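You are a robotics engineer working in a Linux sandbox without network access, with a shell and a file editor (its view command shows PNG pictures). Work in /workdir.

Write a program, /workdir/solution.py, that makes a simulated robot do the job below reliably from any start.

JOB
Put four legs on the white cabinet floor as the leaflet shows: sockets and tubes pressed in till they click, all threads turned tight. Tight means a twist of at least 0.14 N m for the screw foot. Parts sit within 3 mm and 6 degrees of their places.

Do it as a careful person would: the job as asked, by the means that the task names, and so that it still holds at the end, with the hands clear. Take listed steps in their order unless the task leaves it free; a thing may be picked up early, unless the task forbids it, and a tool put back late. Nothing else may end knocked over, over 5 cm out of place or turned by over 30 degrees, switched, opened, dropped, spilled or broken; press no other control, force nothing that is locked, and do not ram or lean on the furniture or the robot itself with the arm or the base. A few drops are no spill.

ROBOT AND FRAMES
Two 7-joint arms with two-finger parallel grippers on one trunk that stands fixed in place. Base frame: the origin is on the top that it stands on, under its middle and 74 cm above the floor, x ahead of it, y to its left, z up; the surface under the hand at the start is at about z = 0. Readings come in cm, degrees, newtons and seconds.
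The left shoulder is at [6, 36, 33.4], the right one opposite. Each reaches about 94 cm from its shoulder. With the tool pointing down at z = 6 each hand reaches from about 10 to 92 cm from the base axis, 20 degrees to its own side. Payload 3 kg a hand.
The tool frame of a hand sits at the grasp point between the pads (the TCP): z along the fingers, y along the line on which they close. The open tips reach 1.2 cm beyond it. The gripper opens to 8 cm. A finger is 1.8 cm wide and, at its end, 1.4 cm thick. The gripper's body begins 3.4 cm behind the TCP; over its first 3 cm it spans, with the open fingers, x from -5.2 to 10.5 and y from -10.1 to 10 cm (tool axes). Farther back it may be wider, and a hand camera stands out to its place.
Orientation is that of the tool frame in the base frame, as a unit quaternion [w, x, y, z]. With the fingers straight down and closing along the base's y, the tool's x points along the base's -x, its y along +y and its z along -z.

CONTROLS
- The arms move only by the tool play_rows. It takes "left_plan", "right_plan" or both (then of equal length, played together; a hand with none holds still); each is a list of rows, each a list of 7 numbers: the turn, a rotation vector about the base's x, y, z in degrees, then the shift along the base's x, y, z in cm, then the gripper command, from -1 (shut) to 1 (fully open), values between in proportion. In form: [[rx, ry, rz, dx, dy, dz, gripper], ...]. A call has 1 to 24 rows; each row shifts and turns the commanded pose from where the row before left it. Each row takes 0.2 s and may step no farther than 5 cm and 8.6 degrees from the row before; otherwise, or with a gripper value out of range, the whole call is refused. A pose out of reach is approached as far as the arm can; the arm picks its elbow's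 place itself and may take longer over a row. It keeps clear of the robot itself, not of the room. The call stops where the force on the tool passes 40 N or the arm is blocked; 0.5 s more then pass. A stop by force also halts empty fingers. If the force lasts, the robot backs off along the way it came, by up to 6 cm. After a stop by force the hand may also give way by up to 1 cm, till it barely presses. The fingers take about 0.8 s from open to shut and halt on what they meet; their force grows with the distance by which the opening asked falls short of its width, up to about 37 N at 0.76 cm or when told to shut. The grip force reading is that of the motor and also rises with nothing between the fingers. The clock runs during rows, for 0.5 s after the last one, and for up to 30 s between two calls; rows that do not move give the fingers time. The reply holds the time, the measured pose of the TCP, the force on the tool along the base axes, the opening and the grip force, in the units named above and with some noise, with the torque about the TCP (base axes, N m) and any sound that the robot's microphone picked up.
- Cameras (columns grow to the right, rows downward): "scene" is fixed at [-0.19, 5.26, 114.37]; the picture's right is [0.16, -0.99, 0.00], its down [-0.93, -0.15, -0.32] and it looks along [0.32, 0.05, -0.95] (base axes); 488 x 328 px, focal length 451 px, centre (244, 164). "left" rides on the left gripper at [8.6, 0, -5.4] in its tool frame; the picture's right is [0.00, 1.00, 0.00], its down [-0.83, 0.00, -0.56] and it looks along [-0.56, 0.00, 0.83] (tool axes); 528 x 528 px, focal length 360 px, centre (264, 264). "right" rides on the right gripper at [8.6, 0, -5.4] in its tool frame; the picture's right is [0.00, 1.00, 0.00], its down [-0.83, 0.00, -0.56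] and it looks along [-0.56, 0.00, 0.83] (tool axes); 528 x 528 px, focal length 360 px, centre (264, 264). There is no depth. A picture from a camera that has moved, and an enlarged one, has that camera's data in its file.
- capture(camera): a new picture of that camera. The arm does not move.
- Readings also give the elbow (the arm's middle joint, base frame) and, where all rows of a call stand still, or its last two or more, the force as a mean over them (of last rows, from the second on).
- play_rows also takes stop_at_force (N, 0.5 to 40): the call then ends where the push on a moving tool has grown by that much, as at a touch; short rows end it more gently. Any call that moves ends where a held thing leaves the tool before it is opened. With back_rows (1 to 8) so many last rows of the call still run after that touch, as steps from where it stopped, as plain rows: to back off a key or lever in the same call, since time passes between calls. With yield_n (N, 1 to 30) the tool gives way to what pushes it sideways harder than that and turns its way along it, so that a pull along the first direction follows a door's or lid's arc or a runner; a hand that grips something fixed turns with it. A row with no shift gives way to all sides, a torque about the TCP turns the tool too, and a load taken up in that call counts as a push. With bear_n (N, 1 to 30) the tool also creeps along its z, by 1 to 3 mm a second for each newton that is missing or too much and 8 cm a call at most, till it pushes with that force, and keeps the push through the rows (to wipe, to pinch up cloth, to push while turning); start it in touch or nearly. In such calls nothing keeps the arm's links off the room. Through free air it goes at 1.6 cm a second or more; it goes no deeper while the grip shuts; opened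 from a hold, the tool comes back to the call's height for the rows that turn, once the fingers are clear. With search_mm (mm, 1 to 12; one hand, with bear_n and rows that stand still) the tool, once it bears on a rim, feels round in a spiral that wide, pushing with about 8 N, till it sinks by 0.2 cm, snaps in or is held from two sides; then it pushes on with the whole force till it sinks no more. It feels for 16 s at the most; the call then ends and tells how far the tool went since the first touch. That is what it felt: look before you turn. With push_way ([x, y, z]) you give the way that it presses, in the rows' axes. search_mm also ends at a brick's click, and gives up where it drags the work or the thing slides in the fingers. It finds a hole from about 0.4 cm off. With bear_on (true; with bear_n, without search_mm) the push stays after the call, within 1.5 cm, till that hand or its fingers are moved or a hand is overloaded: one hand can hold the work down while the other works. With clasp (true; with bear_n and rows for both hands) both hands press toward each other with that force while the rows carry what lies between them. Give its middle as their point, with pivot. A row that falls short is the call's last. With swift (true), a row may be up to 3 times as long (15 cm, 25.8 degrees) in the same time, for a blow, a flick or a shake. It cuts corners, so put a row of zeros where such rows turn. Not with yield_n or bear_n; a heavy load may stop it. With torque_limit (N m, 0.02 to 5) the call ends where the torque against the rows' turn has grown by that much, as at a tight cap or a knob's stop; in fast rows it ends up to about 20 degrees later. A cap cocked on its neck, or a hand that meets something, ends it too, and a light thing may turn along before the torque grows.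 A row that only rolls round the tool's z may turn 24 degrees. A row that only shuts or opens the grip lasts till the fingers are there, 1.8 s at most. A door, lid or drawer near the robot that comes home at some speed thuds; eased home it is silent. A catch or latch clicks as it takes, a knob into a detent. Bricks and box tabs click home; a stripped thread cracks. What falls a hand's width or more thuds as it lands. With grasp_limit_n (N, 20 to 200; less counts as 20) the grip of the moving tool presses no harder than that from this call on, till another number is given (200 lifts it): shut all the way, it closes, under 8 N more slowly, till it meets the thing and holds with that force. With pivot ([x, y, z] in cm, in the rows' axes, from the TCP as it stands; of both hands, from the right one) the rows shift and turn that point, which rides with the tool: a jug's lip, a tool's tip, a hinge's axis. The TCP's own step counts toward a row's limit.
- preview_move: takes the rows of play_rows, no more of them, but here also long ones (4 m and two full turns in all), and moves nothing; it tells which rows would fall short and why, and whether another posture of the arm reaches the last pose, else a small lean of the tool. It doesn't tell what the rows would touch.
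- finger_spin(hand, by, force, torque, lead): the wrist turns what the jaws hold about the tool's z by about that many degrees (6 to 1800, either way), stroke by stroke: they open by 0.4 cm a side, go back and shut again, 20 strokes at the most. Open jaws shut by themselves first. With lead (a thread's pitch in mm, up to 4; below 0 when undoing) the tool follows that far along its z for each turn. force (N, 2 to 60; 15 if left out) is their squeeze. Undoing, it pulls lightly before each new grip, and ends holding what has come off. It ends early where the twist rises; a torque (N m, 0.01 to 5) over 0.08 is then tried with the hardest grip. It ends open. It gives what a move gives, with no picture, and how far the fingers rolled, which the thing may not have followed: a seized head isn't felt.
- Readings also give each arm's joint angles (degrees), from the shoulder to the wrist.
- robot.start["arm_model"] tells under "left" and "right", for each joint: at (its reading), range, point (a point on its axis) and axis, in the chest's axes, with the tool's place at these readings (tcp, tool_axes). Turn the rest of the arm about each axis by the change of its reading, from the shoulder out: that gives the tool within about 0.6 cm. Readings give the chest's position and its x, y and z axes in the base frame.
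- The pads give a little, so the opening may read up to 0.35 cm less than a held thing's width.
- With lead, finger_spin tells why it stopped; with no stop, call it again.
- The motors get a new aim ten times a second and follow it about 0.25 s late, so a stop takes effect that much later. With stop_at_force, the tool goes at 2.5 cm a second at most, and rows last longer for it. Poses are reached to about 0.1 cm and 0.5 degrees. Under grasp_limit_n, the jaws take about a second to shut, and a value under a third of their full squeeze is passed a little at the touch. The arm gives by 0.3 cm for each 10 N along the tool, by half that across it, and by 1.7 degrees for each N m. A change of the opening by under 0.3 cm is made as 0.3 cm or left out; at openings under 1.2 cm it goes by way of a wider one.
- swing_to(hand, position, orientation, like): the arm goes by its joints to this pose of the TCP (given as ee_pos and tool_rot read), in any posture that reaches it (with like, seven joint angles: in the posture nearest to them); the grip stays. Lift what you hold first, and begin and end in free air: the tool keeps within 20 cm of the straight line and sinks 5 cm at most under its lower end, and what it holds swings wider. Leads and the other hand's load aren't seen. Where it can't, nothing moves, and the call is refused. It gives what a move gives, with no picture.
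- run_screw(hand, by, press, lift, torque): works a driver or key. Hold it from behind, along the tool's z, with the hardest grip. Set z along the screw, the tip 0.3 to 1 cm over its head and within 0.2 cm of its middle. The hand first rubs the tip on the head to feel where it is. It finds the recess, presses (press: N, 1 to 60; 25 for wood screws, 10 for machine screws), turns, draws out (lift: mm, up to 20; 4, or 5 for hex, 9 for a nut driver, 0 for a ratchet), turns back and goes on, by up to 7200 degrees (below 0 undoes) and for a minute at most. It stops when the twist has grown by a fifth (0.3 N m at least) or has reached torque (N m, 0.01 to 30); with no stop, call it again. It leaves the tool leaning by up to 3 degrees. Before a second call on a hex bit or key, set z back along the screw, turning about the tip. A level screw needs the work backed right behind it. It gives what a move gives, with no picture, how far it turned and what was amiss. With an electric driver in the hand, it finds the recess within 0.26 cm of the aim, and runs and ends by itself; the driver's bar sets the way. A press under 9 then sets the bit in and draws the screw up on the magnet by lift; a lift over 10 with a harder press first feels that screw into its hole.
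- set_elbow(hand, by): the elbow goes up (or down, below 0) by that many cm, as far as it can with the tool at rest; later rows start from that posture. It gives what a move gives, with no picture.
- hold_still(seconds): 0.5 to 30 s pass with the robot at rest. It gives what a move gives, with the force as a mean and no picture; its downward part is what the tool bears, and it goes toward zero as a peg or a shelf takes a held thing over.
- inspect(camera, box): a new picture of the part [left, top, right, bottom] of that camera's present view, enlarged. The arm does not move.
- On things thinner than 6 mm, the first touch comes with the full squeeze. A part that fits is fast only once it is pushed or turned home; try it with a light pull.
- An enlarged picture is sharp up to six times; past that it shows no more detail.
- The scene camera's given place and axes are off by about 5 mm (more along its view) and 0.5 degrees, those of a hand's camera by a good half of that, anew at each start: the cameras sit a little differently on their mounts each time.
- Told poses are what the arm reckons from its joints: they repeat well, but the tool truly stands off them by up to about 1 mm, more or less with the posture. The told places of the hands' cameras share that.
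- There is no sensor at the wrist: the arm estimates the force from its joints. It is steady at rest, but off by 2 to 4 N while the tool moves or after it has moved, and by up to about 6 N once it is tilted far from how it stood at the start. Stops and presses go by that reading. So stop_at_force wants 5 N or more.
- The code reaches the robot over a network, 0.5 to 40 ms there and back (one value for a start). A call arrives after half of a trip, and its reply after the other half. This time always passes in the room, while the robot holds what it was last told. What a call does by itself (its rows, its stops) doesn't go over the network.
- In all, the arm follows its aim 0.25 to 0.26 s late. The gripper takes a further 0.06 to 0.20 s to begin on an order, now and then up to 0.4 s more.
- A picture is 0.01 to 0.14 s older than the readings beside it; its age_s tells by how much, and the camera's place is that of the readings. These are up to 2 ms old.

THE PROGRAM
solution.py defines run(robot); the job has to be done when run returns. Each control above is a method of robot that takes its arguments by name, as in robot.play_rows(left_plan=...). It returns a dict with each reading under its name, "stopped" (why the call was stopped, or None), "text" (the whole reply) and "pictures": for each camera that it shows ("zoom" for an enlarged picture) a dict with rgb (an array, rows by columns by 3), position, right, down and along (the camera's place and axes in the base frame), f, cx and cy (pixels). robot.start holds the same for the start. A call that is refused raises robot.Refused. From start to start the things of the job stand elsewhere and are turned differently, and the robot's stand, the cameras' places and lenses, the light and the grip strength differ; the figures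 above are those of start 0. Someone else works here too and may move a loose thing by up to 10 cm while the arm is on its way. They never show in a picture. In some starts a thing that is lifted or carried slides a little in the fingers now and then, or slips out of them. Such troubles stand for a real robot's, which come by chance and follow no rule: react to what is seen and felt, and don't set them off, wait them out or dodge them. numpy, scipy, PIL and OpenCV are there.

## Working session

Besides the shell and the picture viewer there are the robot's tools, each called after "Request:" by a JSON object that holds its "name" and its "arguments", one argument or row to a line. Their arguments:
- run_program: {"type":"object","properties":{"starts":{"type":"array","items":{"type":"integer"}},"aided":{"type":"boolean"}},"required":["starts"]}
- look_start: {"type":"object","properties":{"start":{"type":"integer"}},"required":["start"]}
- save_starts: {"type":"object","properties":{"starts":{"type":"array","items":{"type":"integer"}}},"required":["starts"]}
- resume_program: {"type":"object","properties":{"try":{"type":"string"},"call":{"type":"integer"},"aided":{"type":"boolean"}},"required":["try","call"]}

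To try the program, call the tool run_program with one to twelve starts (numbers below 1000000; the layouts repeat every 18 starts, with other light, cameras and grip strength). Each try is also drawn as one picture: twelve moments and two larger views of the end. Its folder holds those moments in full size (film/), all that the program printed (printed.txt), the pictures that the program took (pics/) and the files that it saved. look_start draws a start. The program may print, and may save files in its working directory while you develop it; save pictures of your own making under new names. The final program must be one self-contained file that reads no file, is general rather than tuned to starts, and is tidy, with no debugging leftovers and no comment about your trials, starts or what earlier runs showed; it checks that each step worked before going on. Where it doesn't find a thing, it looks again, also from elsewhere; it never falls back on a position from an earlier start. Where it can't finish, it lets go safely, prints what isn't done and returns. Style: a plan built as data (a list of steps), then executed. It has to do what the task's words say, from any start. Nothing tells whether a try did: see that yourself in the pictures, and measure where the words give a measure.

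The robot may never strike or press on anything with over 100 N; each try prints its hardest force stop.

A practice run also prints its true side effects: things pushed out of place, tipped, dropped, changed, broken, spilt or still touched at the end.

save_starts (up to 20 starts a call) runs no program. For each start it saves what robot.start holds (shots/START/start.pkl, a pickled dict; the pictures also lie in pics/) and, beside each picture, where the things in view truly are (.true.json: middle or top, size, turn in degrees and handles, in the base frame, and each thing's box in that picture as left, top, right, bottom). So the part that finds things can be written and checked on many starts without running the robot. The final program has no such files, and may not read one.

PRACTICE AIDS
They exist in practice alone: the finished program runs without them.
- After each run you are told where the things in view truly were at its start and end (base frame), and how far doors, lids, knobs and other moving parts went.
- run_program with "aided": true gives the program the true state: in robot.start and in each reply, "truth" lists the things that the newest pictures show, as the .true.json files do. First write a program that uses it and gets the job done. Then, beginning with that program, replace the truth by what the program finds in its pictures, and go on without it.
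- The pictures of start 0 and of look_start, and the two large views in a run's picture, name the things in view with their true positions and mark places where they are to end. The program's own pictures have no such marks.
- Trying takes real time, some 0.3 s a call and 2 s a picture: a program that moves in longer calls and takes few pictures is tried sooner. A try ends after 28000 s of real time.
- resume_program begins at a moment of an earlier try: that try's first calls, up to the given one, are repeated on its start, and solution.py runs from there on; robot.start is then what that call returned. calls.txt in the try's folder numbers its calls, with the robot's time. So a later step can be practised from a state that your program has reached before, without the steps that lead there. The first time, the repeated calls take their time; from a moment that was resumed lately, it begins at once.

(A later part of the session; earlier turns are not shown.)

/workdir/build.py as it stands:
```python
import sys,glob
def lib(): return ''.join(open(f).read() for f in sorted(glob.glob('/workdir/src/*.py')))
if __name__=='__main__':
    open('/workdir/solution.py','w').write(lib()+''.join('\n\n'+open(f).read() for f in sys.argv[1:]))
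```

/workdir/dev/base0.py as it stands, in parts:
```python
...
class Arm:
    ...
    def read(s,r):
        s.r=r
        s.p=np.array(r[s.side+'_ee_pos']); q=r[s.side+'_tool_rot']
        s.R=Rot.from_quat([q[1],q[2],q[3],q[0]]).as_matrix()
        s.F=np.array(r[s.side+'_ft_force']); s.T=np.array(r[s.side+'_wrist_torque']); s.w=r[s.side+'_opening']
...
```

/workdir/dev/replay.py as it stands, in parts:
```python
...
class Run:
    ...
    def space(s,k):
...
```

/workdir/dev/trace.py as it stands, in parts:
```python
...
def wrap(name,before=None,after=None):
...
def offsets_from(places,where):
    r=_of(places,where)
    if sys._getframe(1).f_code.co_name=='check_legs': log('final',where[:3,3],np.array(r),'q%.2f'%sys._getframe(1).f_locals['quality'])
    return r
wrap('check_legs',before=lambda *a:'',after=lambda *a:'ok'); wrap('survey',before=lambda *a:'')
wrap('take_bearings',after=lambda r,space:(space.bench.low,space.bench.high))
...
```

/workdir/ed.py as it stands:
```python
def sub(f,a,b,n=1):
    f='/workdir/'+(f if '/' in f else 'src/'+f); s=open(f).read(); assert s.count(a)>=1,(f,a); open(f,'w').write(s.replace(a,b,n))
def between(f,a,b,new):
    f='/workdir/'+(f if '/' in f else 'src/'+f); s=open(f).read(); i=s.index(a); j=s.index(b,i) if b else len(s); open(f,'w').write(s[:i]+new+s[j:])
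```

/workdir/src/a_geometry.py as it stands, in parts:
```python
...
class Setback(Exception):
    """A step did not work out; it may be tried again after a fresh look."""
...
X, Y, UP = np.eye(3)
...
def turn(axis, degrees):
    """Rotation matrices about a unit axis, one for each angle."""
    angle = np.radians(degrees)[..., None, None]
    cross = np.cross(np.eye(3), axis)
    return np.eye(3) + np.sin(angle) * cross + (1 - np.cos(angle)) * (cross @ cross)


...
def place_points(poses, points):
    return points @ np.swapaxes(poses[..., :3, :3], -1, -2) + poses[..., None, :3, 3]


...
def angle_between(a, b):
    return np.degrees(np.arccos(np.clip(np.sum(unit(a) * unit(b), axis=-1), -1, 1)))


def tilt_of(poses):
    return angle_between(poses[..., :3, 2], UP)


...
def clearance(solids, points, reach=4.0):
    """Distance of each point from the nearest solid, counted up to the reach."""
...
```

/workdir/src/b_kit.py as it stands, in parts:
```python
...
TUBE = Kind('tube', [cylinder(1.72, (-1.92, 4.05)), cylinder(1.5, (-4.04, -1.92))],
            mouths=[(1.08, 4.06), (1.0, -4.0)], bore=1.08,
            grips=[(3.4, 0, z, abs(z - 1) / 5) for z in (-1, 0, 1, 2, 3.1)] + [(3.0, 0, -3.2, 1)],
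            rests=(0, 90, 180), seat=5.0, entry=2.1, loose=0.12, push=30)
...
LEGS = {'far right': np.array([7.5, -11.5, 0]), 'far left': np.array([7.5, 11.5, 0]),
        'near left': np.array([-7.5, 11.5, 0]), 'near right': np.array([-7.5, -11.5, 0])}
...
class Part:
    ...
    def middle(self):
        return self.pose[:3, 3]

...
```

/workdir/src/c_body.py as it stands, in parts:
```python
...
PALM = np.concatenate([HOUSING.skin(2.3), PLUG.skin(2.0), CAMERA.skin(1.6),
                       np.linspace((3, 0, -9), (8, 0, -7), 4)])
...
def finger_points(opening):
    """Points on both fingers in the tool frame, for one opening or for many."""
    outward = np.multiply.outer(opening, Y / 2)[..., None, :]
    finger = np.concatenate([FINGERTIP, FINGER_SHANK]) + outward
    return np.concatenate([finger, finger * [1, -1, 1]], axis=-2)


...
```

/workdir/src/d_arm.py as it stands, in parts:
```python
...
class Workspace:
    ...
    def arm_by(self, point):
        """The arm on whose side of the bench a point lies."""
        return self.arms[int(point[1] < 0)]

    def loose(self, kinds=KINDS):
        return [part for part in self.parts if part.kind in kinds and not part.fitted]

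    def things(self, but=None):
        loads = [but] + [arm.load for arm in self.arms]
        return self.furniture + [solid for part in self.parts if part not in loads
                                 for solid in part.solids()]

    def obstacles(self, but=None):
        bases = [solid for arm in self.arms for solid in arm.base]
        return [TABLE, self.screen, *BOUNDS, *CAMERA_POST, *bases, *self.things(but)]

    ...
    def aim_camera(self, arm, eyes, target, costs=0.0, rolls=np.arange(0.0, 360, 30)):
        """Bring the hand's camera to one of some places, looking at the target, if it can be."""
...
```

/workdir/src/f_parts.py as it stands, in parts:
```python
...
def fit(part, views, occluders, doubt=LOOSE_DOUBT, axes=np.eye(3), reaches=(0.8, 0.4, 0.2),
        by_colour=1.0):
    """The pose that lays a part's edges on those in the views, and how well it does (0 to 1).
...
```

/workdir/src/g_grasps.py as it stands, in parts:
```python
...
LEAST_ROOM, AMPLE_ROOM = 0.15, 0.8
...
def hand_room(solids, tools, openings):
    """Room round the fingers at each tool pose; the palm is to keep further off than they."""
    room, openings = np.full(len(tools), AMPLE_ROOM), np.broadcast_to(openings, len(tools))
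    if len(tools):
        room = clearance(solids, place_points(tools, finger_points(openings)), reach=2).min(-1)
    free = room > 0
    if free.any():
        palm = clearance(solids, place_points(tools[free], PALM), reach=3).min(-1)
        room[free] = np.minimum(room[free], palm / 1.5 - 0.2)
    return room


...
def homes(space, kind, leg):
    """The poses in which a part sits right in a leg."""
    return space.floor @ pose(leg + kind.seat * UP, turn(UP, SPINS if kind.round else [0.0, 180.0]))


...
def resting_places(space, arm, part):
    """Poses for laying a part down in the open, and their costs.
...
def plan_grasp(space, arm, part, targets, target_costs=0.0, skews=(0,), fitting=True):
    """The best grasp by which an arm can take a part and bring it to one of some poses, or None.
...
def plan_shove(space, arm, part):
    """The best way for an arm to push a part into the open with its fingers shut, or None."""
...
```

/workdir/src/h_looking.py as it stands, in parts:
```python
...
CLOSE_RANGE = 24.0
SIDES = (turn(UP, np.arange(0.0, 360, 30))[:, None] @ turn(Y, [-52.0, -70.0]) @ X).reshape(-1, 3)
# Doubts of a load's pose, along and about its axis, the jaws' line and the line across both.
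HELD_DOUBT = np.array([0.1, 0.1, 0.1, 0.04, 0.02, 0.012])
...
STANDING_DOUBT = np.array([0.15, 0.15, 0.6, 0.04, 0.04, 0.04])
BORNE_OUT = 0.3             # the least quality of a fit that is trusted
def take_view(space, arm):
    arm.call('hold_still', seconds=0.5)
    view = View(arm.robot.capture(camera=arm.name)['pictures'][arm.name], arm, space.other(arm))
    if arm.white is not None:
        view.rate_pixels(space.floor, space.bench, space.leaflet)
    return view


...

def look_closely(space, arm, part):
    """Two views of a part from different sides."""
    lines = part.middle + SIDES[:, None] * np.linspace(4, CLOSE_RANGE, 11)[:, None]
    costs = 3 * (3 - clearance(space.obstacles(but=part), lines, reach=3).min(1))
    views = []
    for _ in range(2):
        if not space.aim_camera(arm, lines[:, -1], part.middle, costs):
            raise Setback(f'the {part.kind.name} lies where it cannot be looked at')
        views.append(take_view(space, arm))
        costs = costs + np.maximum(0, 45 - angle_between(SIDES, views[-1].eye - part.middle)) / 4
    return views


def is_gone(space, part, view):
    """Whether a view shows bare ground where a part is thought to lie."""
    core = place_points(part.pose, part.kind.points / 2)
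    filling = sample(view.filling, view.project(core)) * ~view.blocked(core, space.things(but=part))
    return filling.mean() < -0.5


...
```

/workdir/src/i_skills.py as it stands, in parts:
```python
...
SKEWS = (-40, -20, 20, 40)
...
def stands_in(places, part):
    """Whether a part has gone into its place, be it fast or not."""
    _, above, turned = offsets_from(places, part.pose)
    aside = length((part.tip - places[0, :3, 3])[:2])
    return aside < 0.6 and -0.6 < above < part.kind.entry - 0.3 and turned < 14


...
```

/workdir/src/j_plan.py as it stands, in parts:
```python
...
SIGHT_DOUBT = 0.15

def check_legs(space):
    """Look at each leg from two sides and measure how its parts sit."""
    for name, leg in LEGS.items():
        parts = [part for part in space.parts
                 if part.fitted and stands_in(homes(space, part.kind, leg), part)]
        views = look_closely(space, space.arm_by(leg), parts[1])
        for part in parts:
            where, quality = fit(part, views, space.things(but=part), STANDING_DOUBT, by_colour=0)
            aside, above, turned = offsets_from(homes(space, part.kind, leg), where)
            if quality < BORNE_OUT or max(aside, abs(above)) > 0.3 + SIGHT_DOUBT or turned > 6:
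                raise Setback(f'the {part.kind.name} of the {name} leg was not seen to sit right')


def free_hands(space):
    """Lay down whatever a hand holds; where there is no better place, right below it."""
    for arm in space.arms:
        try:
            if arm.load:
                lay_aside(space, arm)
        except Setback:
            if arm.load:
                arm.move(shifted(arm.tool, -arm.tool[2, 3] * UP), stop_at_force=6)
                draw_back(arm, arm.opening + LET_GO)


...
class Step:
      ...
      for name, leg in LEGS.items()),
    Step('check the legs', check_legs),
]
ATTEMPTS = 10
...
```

```bash
cd /workdir; for r in 182 191 158 190; do echo == $r; grep -E "\(([2-9]|[0-9][0-9])\.[0-9]s cpu" runs/040_start$r/log.txt | grep -v -E "note_parts|fit_part" | cut -c1-190 | head -20; done; cat t_dry.py | head -80
```

```text
== 182
            tube [  2.17 -22.41   1.7 ] t94 q0.42 (9.6s cpu)
  72.7  take_bearings -> (array([-12.77, -57.47, -46.7 ]), array([72.76, 61.55,  0.  ])) (14.2s cpu)
  72.7    next_grasp -> left socket [ 26.32 -30.73   3.68] t6 q0.92 fit c1.6 w3.9 z0.9 s0.0 p0 slant6 o6.1 (4.2s cpu)
 138.6   put_in -> (True, 'socket [36.25 -9.46  4.37] t0 q0.89') (2.5s cpu)
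 138.6    next_grasp -> right socket [23.04 26.54  3.65] t4 q1.04 fit c1.9 w3.9 z0.9 s0.0 p0 slant4 o6.1 (2.4s cpu)
 338.6    next_grasp -> left tube [ 37.82 -30.68   3.2 ] t91 q0.74 ASIDE c6.2 w3.0 z-3.2 s0.0 p-90 slant1 o5.2 (4.0s cpu)
 437.0    next_grasp -> left tube [16.84 49.13  1.7 ] t91 q0.64 SHOVE c13.3 by [6.76 1.81 0.  ] from [-1.56 -3.01  1.7 ] (13.4s cpu)
            tube [  2.23 -22.45   1.77] t90 q0.42 (7.2s cpu)
 589.7    next_grasp -> left tube [  2.23 -22.45   1.77] t90 q0.42 ASIDE c15.4 w3.4 z2.0 s0.9 p75 slant21 o5.3 (7.3s cpu)
 671.6   put_in -> (True, 'tube [21.25 -9.46  8.3 ] t0 q0.70') (2.1s cpu)
 671.6    next_grasp -> left foot [ 41.87 -22.3    3.79] t9 q0.49 fit c1.0 w5.1 z1.5 s0.0 p0 slant9 o7.3 (3.8s cpu)
== 191
            tube [ 50.29 -48.04   1.8 ] t90 q0.52 (8.1s cpu)
  70.6  take_bearings -> (array([ -7.77, -57.45, -46.7 ]), array([77.78, 62.08,  0.  ])) (12.4s cpu)
  70.6    next_grasp -> right socket [28.06 26.49  3.83] t2 q1.09 fit c1.0 w3.9 z0.9 s0.0 p0 slant2 o6.1 (4.2s cpu)
 149.9    next_grasp -> right socket [ 36.07 -41.77   2.71] t14 q0.93 fit c1.6 w3.9 z0.9 s0.0 p15 slant29 o6.1 (2.6s cpu)
 250.7   put_in -> (True, 'socket [26.25 13.56  4.37] t0 q0.74') (3.0s cpu)
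 336.8   put_in -> (True, 'socket [26.26 -9.44  4.37] t0 q0.86') (5.0s cpu)
 336.8    next_grasp -> right tube [37.76 26.47  5.37] t1 q0.60 fit c1.2 w3.4 z2.0 s0.0 p0 slant1 o5.6 (4.1s cpu)
 397.9    next_grasp -> right tube [ 50.08 -48.21   1.69] t90 q0.86 fit c3.9 w3.4 z2.0 s-0.0 p60 slant30 o5.6 (2.0s cpu)
 503.2    next_grasp -> left tube [ 19.58 -20.16   3.23] t90 q0.76 ASIDE c5.6 w3.4 z0.0 s0.0 p-90 slant15 o5.6 (2.1s cpu)
            foot [ 42.26 -31.05   3.63] t6 q0.66 (5.3s cpu)
 559.5    next_grasp -> left tube [ 2.71 -6.24  1.49] t87 q0.74 SHOVE c13.2 by [-1.81 -6.76  0.  ] from [3.84 4.68 1.63] (4.7s cpu)
            tube [ 0.17 -8.63  2.06] t91 q0.66 (6.3s cpu)
 651.5    next_grasp -> right tube [ 0.17 -8.63  2.06] t91 q0.66 ASIDE c13.5 w3.4 z2.0 s-0.0 p60 slant31 o6.5 (5.6s cpu)
 741.4   lay_aside ->  (11.4s cpu)
 741.4    next_grasp -> right tube [ 57.04 -45.95   6.05] t0 q0.65 fit c2.0 w3.4 z2.0 s0.0 p15 slant15 o5.6 (2.1s cpu)
 792.4    next_grasp -> right foot [ 49.91 -26.69   3.72] t7 q0.70 fit c0.7 w5.1 z1.5 s0.0 p0 slant7 o7.3 (2.9s cpu)
== 158
            tube [27.81 68.4   2.05] t92 q0.42 (8.1s cpu)
  72.7  take_bearings -> (array([ -7.32, -48.03, -46.7 ]), array([77.75, 71.52,  0.  ])) (12.5s cpu)
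  72.7    next_grasp -> left socket [40.41 55.49  3.03] t24 q0.89 fit c1.5 w3.9 z0.9 s0.0 p0 slant24 o6.1 (4.4s cpu)
 142.0    next_grasp -> left socket [ 35.02 -32.24   2.97] t15 q0.86 fit c1.6 w3.9 z0.9 s0.0 p-15 slant5 o6.1 (2.8s cpu)
            tube [27.94 68.51  1.82] t90 q0.42 (7.5s cpu)
 208.5    next_grasp -> left socket [ 19.53 -23.44   3.66] t1 q1.01 fit c1.9 w3.9 z0.9 s0.0 p-15 slant16 o6.1 (2.9s cpu)
 272.4   put_in -> (True, 'socket [41.21 23.5   4.37] t0 q0.93') (3.1s cpu)
 272.4    next_grasp -> right socket [28.1  36.59  3.74] t2 q1.00 fit c2.3 w3.9 z1.4 s0.0 p-15 slant13 o6.1 (2.2s cpu)
 380.6   put_in -> (True, 'socket [26.22  0.49  4.37] t0 q0.76') (3.4s cpu)
 380.6    next_grasp -> left tube [ 38.04 -12.48   5.43] t1 q0.83 fit c1.0 w3.4 z2.0 s0.0 p0 slant1 o5.6 (5.4s cpu)
 428.8    next_grasp -> right tube [38.11 36.57  5.49] t1 q0.84 fit c1.8 w3.4 z2.0 s0.0 p-15 slant14 o5.6 (3.1s cpu)
            tube [27.94 68.45  2.39] t93 q0.39 (7.8s cpu)
 499.8    next_grasp -> right tube [38.02 36.64  5.34] t1 q0.86 fit c1.8 w3.4 z2.0 s0.0 p-15 slant16 o5.6 (3.2s cpu)
 708.6   put_in -> (True, 'tube [26.22  0.49  8.3 ] t0 q0.61') (4.0s cpu)
 708.6    next_grasp -> left foot [50.61 51.31  3.72] t0 q0.66 fit c0.9 w5.1 z1.5 s0.0 p-15 slant15 o7.3 (3.5s cpu)
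 916.0    next_grasp -> right foot [ 47.52 -15.6    3.77] t1 q0.58 fit c1.0 w5.1 z1.5 s0.0 p0 slant1 o7.3 (2.4s cpu)
            foot [ 44.19 -36.55   1.99] t64 q0.68 (3.2s cpu)
== 190
            foot [ 46.56 -19.19   3.94] t2 q0.39 (8.2s cpu)
  68.9  take_bearings -> (array([ -7.45, -58.04, -46.7 ]), array([77.89, 61.7 ,  0.  ])) (12.8s cpu)
  68.9    next_grasp -> right socket [27.93 26.53  3.69] t4 q0.90 fit c1.3 w3.9 z0.9 s0.0 p15 slant16 o6.1 (3.8s cpu)
            foot [ 46.35 -19.24   4.05] t8 q0.42 (7.4s cpu)
            foot [46.62 41.11  3.81] t8 q0.46 (8.4s cpu)
 368.7    next_grasp -> left socket [ 18.5  -34.53   2.74] t27 q0.72 SHOVE c20.8 by [-0. -7.  0.] from [2.5  5.85 0.45] (2.2s cpu)
            foot [ 46.42 -19.19   4.24] t2 q0.38 (8.5s cpu)
 529.6   put_in -> (True, 'socket [26.25 -9.44  4.37] t0 q0.94') (4.7s cpu)
 529.6    next_grasp -> right tube [37.96 26.57  5.31] t0 q0.81 fit c1.3 w3.4 z2.0 s0.0 p-15 slant15 o5.6 (3.5s cpu)
 795.9    next_grasp -> left foot [ 46.41 -19.09   3.71] t1 q0.56 fit c0.9 w5.1 z1.5 s0.0 p0 slant1 o7.3 (4.0s cpu)
1014.5    next_grasp -> left foot [46.84 41.14  3.78] t1 q0.47 fit c1.1 w5.1 z1.5 s0.0 p15 slant14 o7.3 (2.4s cpu)
import build; exec(build.lib()); exec(open('dev/data.py').read())
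N=dict(hops=0,ease=0)
def swing(self,q):
    self.trail.append(self.joints); N['hops']+=1; setq(self,q); return True
def setq(a,q):
    a.joints=q; a.tool=a.chain.forward(q)[0]
    if a.load: a.load.pose=a.tool@a.hold
def move(self,goal,**k):
    if sys._getframe(1).f_code.co_name=='ease': N['ease']+=1
    path,miss=self.chain.follow(self.joints[None],goal[None]); setq(self,path[0,-1])
def open_to(self,wd): self.opening=wd
Arm.swing=swing; Arm.move=move; Arm.open_to=open_to
class V: pass
def take_view(space,arm): v=V(); v.eye=(arm.tool@CAMERA_MOUNT)[:3,3]; return v
def recognise(*a): return True
def look_at_load(*a): return 0
def check_in_place(*a): pass
def pick_up(space,g):
    a=g.arm; a.move(g.part.pose@g.tool); a.opening=g.width; a.load,a.hold=g.part,g.hold; a.move(shifted(a.tool,LIFT*UP))
    if g.cost>7 or not g.fitting: print('   ',g.part.kind.name,g.part.middle.round(),g.arm.name,gdesc(g),'' if g.fitting else 'ASIDE',flush=True)
    N['cost']=N.get('cost',0)+g.cost
def put_in(space,arm,places):
    part=arm.load; t=carry(space,arm,places); arm.move(holding_at(arm,t,0)); draw_back(arm,arm.opening+LET_GO); part.pose=t; part.fitted=part.kind is not FOOT; return part
def fasten(space,part,places):
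    a=stand_over(space,part,places); part.fitted=True; N['screw']=N.get('screw','')+a.name[0]
def shove(space,g):
    print('    SHOVE',g.part.kind.name,g.part.middle.round(),g.arm.name,'cost',round(g.cost,1),g.stroke.round(1),flush=True)
    a=g.arm; s=g.part.pose@g.tool; a.move(s); a.move(shifted(s,g.stroke)); a.move(backed_off(a.tool,STAND_OFF)); g.part.pose=shifted(g.part.pose,g.stroke)
_cg=choose_grasp
def choose_grasp(space,parts,kind,places):
    g=_cg(space,parts,kind,places)
    if g and g.stroke is not None:
        for a in space.arms:
            for p in parts:
                h=plan_grasp(space,a,p,*resting_places(space,a,p),SKEWS,False)
                print('      alt',a.name,h and (round(h.cost,1),gdesc(h)))
    return g
for i in sys.argv[1:]:
    path=DATA[int(i)]; w=world(path); print(i,path[-18:-9],w.floor[:2,3].round(),flush=True); t0=time.time(); N.clear(); N.update(hops=0,ease=0)
    try:
        for a in w.arms: n=len(sweep(w,a)); N['views']=N.get('views',0)+n
        for kind in KINDS:
            for leg in LEGS.values():
                for attempt in range(3):
                    try: fit_part(w,kind,leg,fasten); break
                    except Setback as e: print('   SETBACK',kind.name,leg,e); free_hands(w)
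        for name,leg in LEGS.items(): look_closely(w,w.arms[int(leg[1]<0)],[p for p in w.parts if p.kind is TUBE and stands_in(homes(w,TUBE,leg),p)][0])
        withdraw(w)
    except Setback as e: print('   FAIL',e)
    print('   ',{k:round(v,1) if not isinstance(v,str) else v for k,v in N.items()},'%.0fs'%(time.time()-t0),flush=True)
```

```bash
cd /workdir; cat > t_mem2.py <<'E'
exec(open('/workdir/dev/replay.py').read())
import tracemalloc
r=Run(sys.argv[1]); t=float(sys.argv[2])
k=max(i for i,e in enumerate(r.views) if e['t']<=t+0.01)+1
w=r.space(k)
for p in w.loose([TUBE]):
  if 60<tilt_of(p.pose)<120:
    for a in w.arms:
        for sk in ((0,),SKEWS):
            tracemalloc.start(); t0=time.time()
            g=plan_grasp(w,a,p,*resting_places(w,a,p),sk,False)
            print(p.middle.round(),a.name,sk,g and round(g.cost,2),'peak %.0f MB %.1fs'%(tracemalloc.get_traced_memory()[1]/1e6,time.time()-t0)); tracemalloc.stop()
        tracemalloc.start(); g=plan_shove(w,a,p); print('   shove',g and round(g.cost,2),'peak %.0f MB'%(tracemalloc.get_traced_memory()[1]/1e6)); tracemalloc.stop()
print(len(PALM))
E
OMP_NUM_THREADS=1 python t_mem2.py 040_start182 437
```

```text
[17. 49.  2.] left (0,) None peak 111 MB 1.4s
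[17. 49.  2.] left (-40, -20, 20, 40) 15.65 peak 375 MB 2.1s
   shove 13.18 peak 98 MB
[17. 49.  2.] right (0,) None peak 109 MB 0.4s
[17. 49.  2.] right (-40, -20, 20, 40) None peak 375 MB 1.4s
   shove None peak 98 MB
[  2. -22.   2.] left (0,) None peak 107 MB 0.9s
[  2. -22.   2.] left (-40, -20, 20, 40) None peak 376 MB 2.4s
   shove None peak 84 MB
[  2. -22.   2.] right (0,) 21.49 peak 107 MB 1.4s
[  2. -22.   2.] right (-40, -20, 20, 40) None peak 376 MB 2.0s
   shove None peak 84 MB
182
```

```bash
cd /workdir; cp -r src src_bak040; cat > e5.py <<'E'
from ed import *
sub('g_grasps.py','''    room, openings = np.full(len(tools), AMPLE_ROOM), np.broadcast_to(openings, len(tools))
    if len(tools):
        room = clearance(solids, place_points(tools, finger_points(openings)), reach=2).min(-1)
    free = room > 0
    if free.any():
        palm =''','''    room, openings = np.zeros(len(tools)), np.broadcast_to(openings, len(tools))
    for batch in np.array_split(np.arange(len(tools)), len(tools) // 2000 + 1):
        fingers = place_points(tools[batch], finger_points(openings[batch]))
        room[batch] = clearance(solids, fingers, reach=2).min(-1)
        free = batch[room[batch] > 0]
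        palm =''')
sub('h_looking.py','''SIDES = (turn(UP, np.arange(0.0, 360, 30))[:, None] @ turn(Y, [-52.0, -70.0]) @ X).reshape(-1, 3)
''','')
between('h_looking.py','def look_closely(','def is_gone(','''def views_round(space, arm, part, elevations):
    """Close views of a part from ever new sides, looking down at one of some angles."""
    around = turn(UP, np.arange(0.0, 360, 30))
    sides = (around[:, None] @ turn(Y, -np.array(elevations, float)) @ X).reshape(-1, 3)
    lines = part.middle + sides[:, None] * np.linspace(4, CLOSE_RANGE, 11)[:, None]
    costs = 3 * (3 - clearance(space.obstacles(but=part), lines, reach=3).min(1))
    while space.aim_camera(arm, lines[:, -1], part.middle, costs):
        view = take_view(space, arm)
        yield view
        costs = costs + np.maximum(0, 45 - angle_between(sides, view.eye - part.middle)) / 4
    raise Setback(f'the {part.kind.name} lies where it cannot be looked at')


def look_closely(space, arm, part):
    """Two views of a part from different sides."""
    return list(itertools.islice(views_round(space, arm, part, (52, 70)), 2))


''')
between('j_plan.py','def check_legs(','def free_hands(','''def sits_right(space, part, leg, views):
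    where, quality = fit(part, views, space.things(but=part), STANDING_DOUBT, by_colour=0)
    aside, above, turned = offsets_from(homes(space, part.kind, leg), where)
    return quality > BORNE_OUT and max(aside, abs(above)) < 0.3 + SIGHT_DOUBT and turned < 6


def check_leg(space, leg):
    """Measure how the parts of a leg sit, from low enough to see under the foot's head."""
    parts = {part.kind: part for part in space.parts
             if part.fitted and stands_in(homes(space, part.kind, leg), part)}
    views = []
    for view in itertools.islice(views_round(space, space.arm_by(leg), parts[TUBE], (44, 52)), 5):
        views.append(view)
        if len(views) > 1 and all(sits_right(space, part, leg, views) for part in parts.values()):
            return
    raise Setback('a part of the leg was not seen to sit right')


''')
sub('j_plan.py',"""    Step('check the legs', check_legs),
""","""    *(Step(f'check the {name} leg', check_leg, (leg,)) for name, leg in LEGS.items()),
""")
sub('/workdir/dev/trace.py',"=='check_legs'","=='sits_right'")
sub('/workdir/dev/trace.py',"wrap('check_legs',","wrap('check_leg',")
sub('/workdir/t_dry.py',"""look_closely(w,w.arms[int(leg[1]<0)],[p for p in w.parts if p.kind is TUBE and stands_in(homes(w,TUBE,leg),p)][0])""","""
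            tube=[p for p in w.parts if p.kind is TUBE and stands_in(homes(w,TUBE,leg),p)][0]
            print('    check',[(round(90-angle_between(v.eye-tube.middle,UP)),round(np.degrees(np.arctan2(*(v.eye-tube.middle)[1::-1])))) for v in itertools.islice(views_round(w,w.arm_by(leg),tube,(44,52)),4)])""")
E
cat ed.py; python e5.py; grep -n "SIDES" src/*.py; sed -n '/^def views_round/,/^def is_gone/p' src/h_looking.py; python build.py dev/trace.py; OMP_NUM_THREADS=1 python t_mem2.py 040_start182 437
```

```text
def sub(f,a,b,n=1):
    f='/workdir/'+(f if '/' in f else 'src/'+f); s=open(f).read(); assert s.count(a)>=1,(f,a); open(f,'w').write(s.replace(a,b,n))
def between(f,a,b,new):
    f='/workdir/'+(f if '/' in f else 'src/'+f); s=open(f).read(); i=s.index(a); j=s.index(b,i) if b else len(s); open(f,'w').write(s[:i]+new+s[j:])
def views_round(space, arm, part, elevations):
    """Close views of a part from ever new sides, looking down at one of some angles."""
    around = turn(UP, np.arange(0.0, 360, 30))
    sides = (around[:, None] @ turn(Y, -np.array(elevations, float)) @ X).reshape(-1, 3)
    lines = part.middle + sides[:, None] * np.linspace(4, CLOSE_RANGE, 11)[:, None]
    costs = 3 * (3 - clearance(space.obstacles(but=part), lines, reach=3).min(1))
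    while space.aim_camera(arm, lines[:, -1], part.middle, costs):
        view = take_view(space, arm)
        yield view
        costs = costs + np.maximum(0, 45 - angle_between(sides, view.eye - part.middle)) / 4
    raise Setback(f'the {part.kind.name} lies where it cannot be looked at')


def look_closely(space, arm, part):
    """Two views of a part from different sides."""
    return list(itertools.islice(views_round(space, arm, part, (52, 70)), 2))


def is_gone(space, part, view):
[17. 49.  2.] left (0,) None peak 40 MB 1.2s
[17. 49.  2.] left (-40, -20, 20, 40) 15.65 peak 49 MB 1.7s
   shove 13.18 peak 69 MB
[17. 49.  2.] right (0,) None peak 39 MB 0.3s
[17. 49.  2.] right (-40, -20, 20, 40) None peak 49 MB 1.0s
   shove None peak 69 MB
[  2. -22.   2.] left (0,) None peak 38 MB 0.6s
[  2. -22.   2.] left (-40, -20, 20, 40) None peak 48 MB 1.9s
   shove None peak 69 MB
[  2. -22.   2.] right (0,) 21.49 peak 38 MB 1.4s
[  2. -22.   2.] right (-40, -20, 20, 40) None peak 48 MB 1.7s
   shove None peak 69 MB
182Traceback (most recent call last):
  File "/workdir/e5.py", line 56, in <module>
    sub('/workdir/dev/trace.py',"=='check_legs'","=='sits_right'")
    ~~~^^^^^^^^^^^^^^^^^^^^^^^^^^^^^^^^^^^^^^^^^^^^^^^^^^^^^^^^^^^
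  File "/workdir/ed.py", line 2, in sub
    f='/workdir/'+(f if '/' in f else 'src/'+f); s=open(f).read(); assert s.count(a)>=1,(f,a); open(f,'w').write(s.replace(a,b,n))
                                                   ~~~~^^^
FileNotFoundError: [Errno 2] No such file or directory: '/workdir//workdir/dev/trace.py'
```

```bash
cd /workdir; cat > e6.py <<'E'
from ed import *
sub('dev/trace.py',"=='check_legs'","=='sits_right'")
sub('dev/trace.py',"wrap('check_legs',","wrap('check_leg',")
sub('./t_dry.py',"""look_closely(w,w.arms[int(leg[1]<0)],[p for p in w.parts if p.kind is TUBE and stands_in(homes(w,TUBE,leg),p)][0])""","""
            tube=[p for p in w.parts if p.kind is TUBE and stands_in(homes(w,TUBE,leg),p)][0]
            print('    check',[(round(90-angle_between(v.eye-tube.middle,UP)),round(np.degrees(np.arctan2(*(v.eye-tube.middle)[1::-1])))) for v in itertools.islice(views_round(w,w.arm_by(leg),tube,(44,52)),4)])""")
E
python e6.py; python build.py dev/trace.py; awk 'length>100' src/*.py; (OMP_NUM_THREADS=1 python t_dry.py 0 1 2 3 > d0.txt 2>&1 & OMP_NUM_THREADS=1 python t_dry.py 4 5 6 7 > d1.txt 2>&1; wait); cat d0.txt d1.txt
```

```text
0 0_start12 [34. 12.]
    socket [ 14. -20.   9.] left c10.0 z0.5 s1.7 p90 slant21 o5.2 ASIDE
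    socket [60. 59.  9.] left c10.6 z1.8 s0.0 p75 slant29 o6.1 ASIDE
    tube [38. 41. 10.] left c11.4 z1.0 s0.5 p75 slant33 o4.4 
    tube [40. -8. 10.] left c12.4 z2.0 s0.9 p60 slant31 o4.4 ASIDE
    check [(44, -90), (44, 0), (44, 90), (44, 180)]
    check [(44, 120), (44, -150), (44, 0), (44, -60)]
    check [(44, -30), (44, 60), (44, -150), (44, -90)]
    check [(44, -60), (44, 30), (44, 120), (44, -150)]
    {'hops': 137, 'ease': 0, 'views': 12, 'cost': np.float64(70.2), 'screw': 'llrl'} 52s
1 0_start13 [34.  2.]
    socket [ 21. -35.  11.] left c9.5 z1.8 s0.5 p-60 slant40 o4.9 ASIDE
    tube [42. 24. 11.] right c8.2 z3.1 s0.5 p90 slant30 o5.6 
    foot [31. 56.  9.] left c7.2 z-1.4 s-0.0 p-120 slant59 o4.2 ASIDE
    check [(44, -90), (44, 0), (44, 90), (44, 180)]
    check [(44, 90), (44, -150), (44, -30), (44, 30)]
    check [(44, -30), (44, 60), (44, -150), (44, -90)]
    check [(44, -60), (44, 30), (44, 150), (44, 90)]
    {'hops': 137, 'ease': 0, 'views': 12, 'cost': np.float64(48.6), 'screw': 'rllr'} 52s
2 0_start14 [34. 12.]
    tube [28. 69.  9.] left c11.0 z-3.2 s0.5 p120 slant41 o4.0 ASIDE
    check [(44, -90), (44, 30), (44, 120), (44, 180)]
    check [(44, 120), (44, -150), (44, 0), (44, -60)]
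    check [(44, -30), (44, 60), (44, -150), (44, -90)]
    check [(44, -60), (44, 30), (44, 120), (44, -150)]
    {'hops': 136, 'ease': 0, 'views': 12, 'cost': np.float64(38.4), 'screw': 'llrl'} 50s
3 0_start15 [34. 12.]
    tube [34. 69.  9.] left c7.6 z2.0 s0.5 p75 slant33 o4.4 
    tube [ 40. -18.  10.] left c10.6 z2.0 s0.5 p90 slant1 o4.4 
    tube [44. 42. 10.] left c7.1 z-1.0 s0.0 p-90 slant180 o5.6 ASIDE
    check [(44, -90), (44, 0), (44, 90), (44, 180)]
    check [(44, 120), (44, -150), (44, 0), (44, -60)]
    check [(44, -30), (44, 60), (44, -150), (44, -90)]
    check [(44, -60), (44, 30), (44, 120), (44, -150)]
    {'hops': 136, 'ease': 0, 'views': 12, 'cost': np.float64(49.3), 'screw': 'llrl'} 50s
4 0_start17 [34. 12.]
    tube [34. -8. 10.] right c7.8 z1.0 s0.0 p90 slant2 o4.4 ASIDE
    foot [62. 45.  9.] left c7.5 z-1.4 s-0.0 p-120 slant60 o4.2 ASIDE
    check [(44, -90), (44, 30), (44, 120), (44, -180)]
    check [(44, 120), (44, -150), (44, 30), (44, -60)]
    check [(44, -30), (44, 60), (44, -150), (44, -90)]
    check [(44, -60), (44, 30), (44, 120), (44, -150)]
    {'hops': 134, 'ease': 0, 'views': 12, 'cost': np.float64(44.1), 'screw': 'llrl'} 47s
5 20_start2 [29.  2.]
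    tube [ 38. -31.  10.] left c6.4 z-3.2 s0.0 p-90 slant178 o5.2 ASIDE
    tube [16. 48.  9.] left c11.8 z3.1 s0.5 p-45 slant122 o5.3 ASIDE
    tube [  1. -23.   9.] left c15.4 z3.1 s0.9 p75 slant35 o5.3 ASIDE
    check [(44, -90), (44, 0), (44, 90), (44, -180)]
    check [(44, 60), (44, -150), (44, -30), (44, -90)]
    check [(44, -60), (44, 30), (44, -150), (44, 90)]
    check [(44, -60), (44, 30), (44, 120), (44, -180)]
    {'hops': 147, 'ease': 0, 'views': 12, 'cost': np.float64(71.1), 'screw': 'rlrr'} 71s
6 20_start7 [34. -8.]
    socket [ 19. -41.  11.] right c7.1 z1.4 s-0.0 p45 slant46 o6.1 
      alt left None
      alt right (np.float64(22.7), 'c22.7 z-3.2 s0.5 p75 slant21 o4.8')
      alt left None
      alt right (np.float64(22.7), 'c22.7 z-3.2 s0.5 p75 slant21 o4.8')
    SHOVE tube [ 26. -27.   3.] left cost 10.9 [7. 0. 0.]
    tube [ 33. -27.  10.] left c8.8 z1.0 s0.5 p90 slant30 o4.4 ASIDE
    check [(44, -90), (44, 30), (44, 150), (44, 90)]
    check [(44, 90), (44, -30), (44, -120), (44, 180)]
    check [(44, -150), (44, 60), (44, -30), (44, -90)]
    check [(44, -60), (44, 120), (44, 30), (44, 180)]
    {'hops': 136, 'ease': 0, 'views': 12, 'cost': np.float64(41.2), 'screw': 'rlll'} 63s
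7 20_start9 [34.  2.]
    tube [42. 33. 10.] right c7.7 z1.0 s0.5 p75 slant34 o4.4 
    foot [ 54. -53.   9.] right c6.8 z-1.4 s-0.0 p-120 slant58 o4.2 ASIDE
    check [(44, -60), (44, 90), (44, 180), (44, 30)]
    check [(44, 90), (44, -150), (44, -30), (44, 30)]
    check [(44, -30), (44, 60), (44, -150), (44, -90)]
    check [(44, -60), (44, 30), (44, 150), (44, 90)]
    {'hops': 132, 'ease': 0, 'views': 12, 'cost': np.float64(41.3), 'screw': 'rllr'} 46s
```

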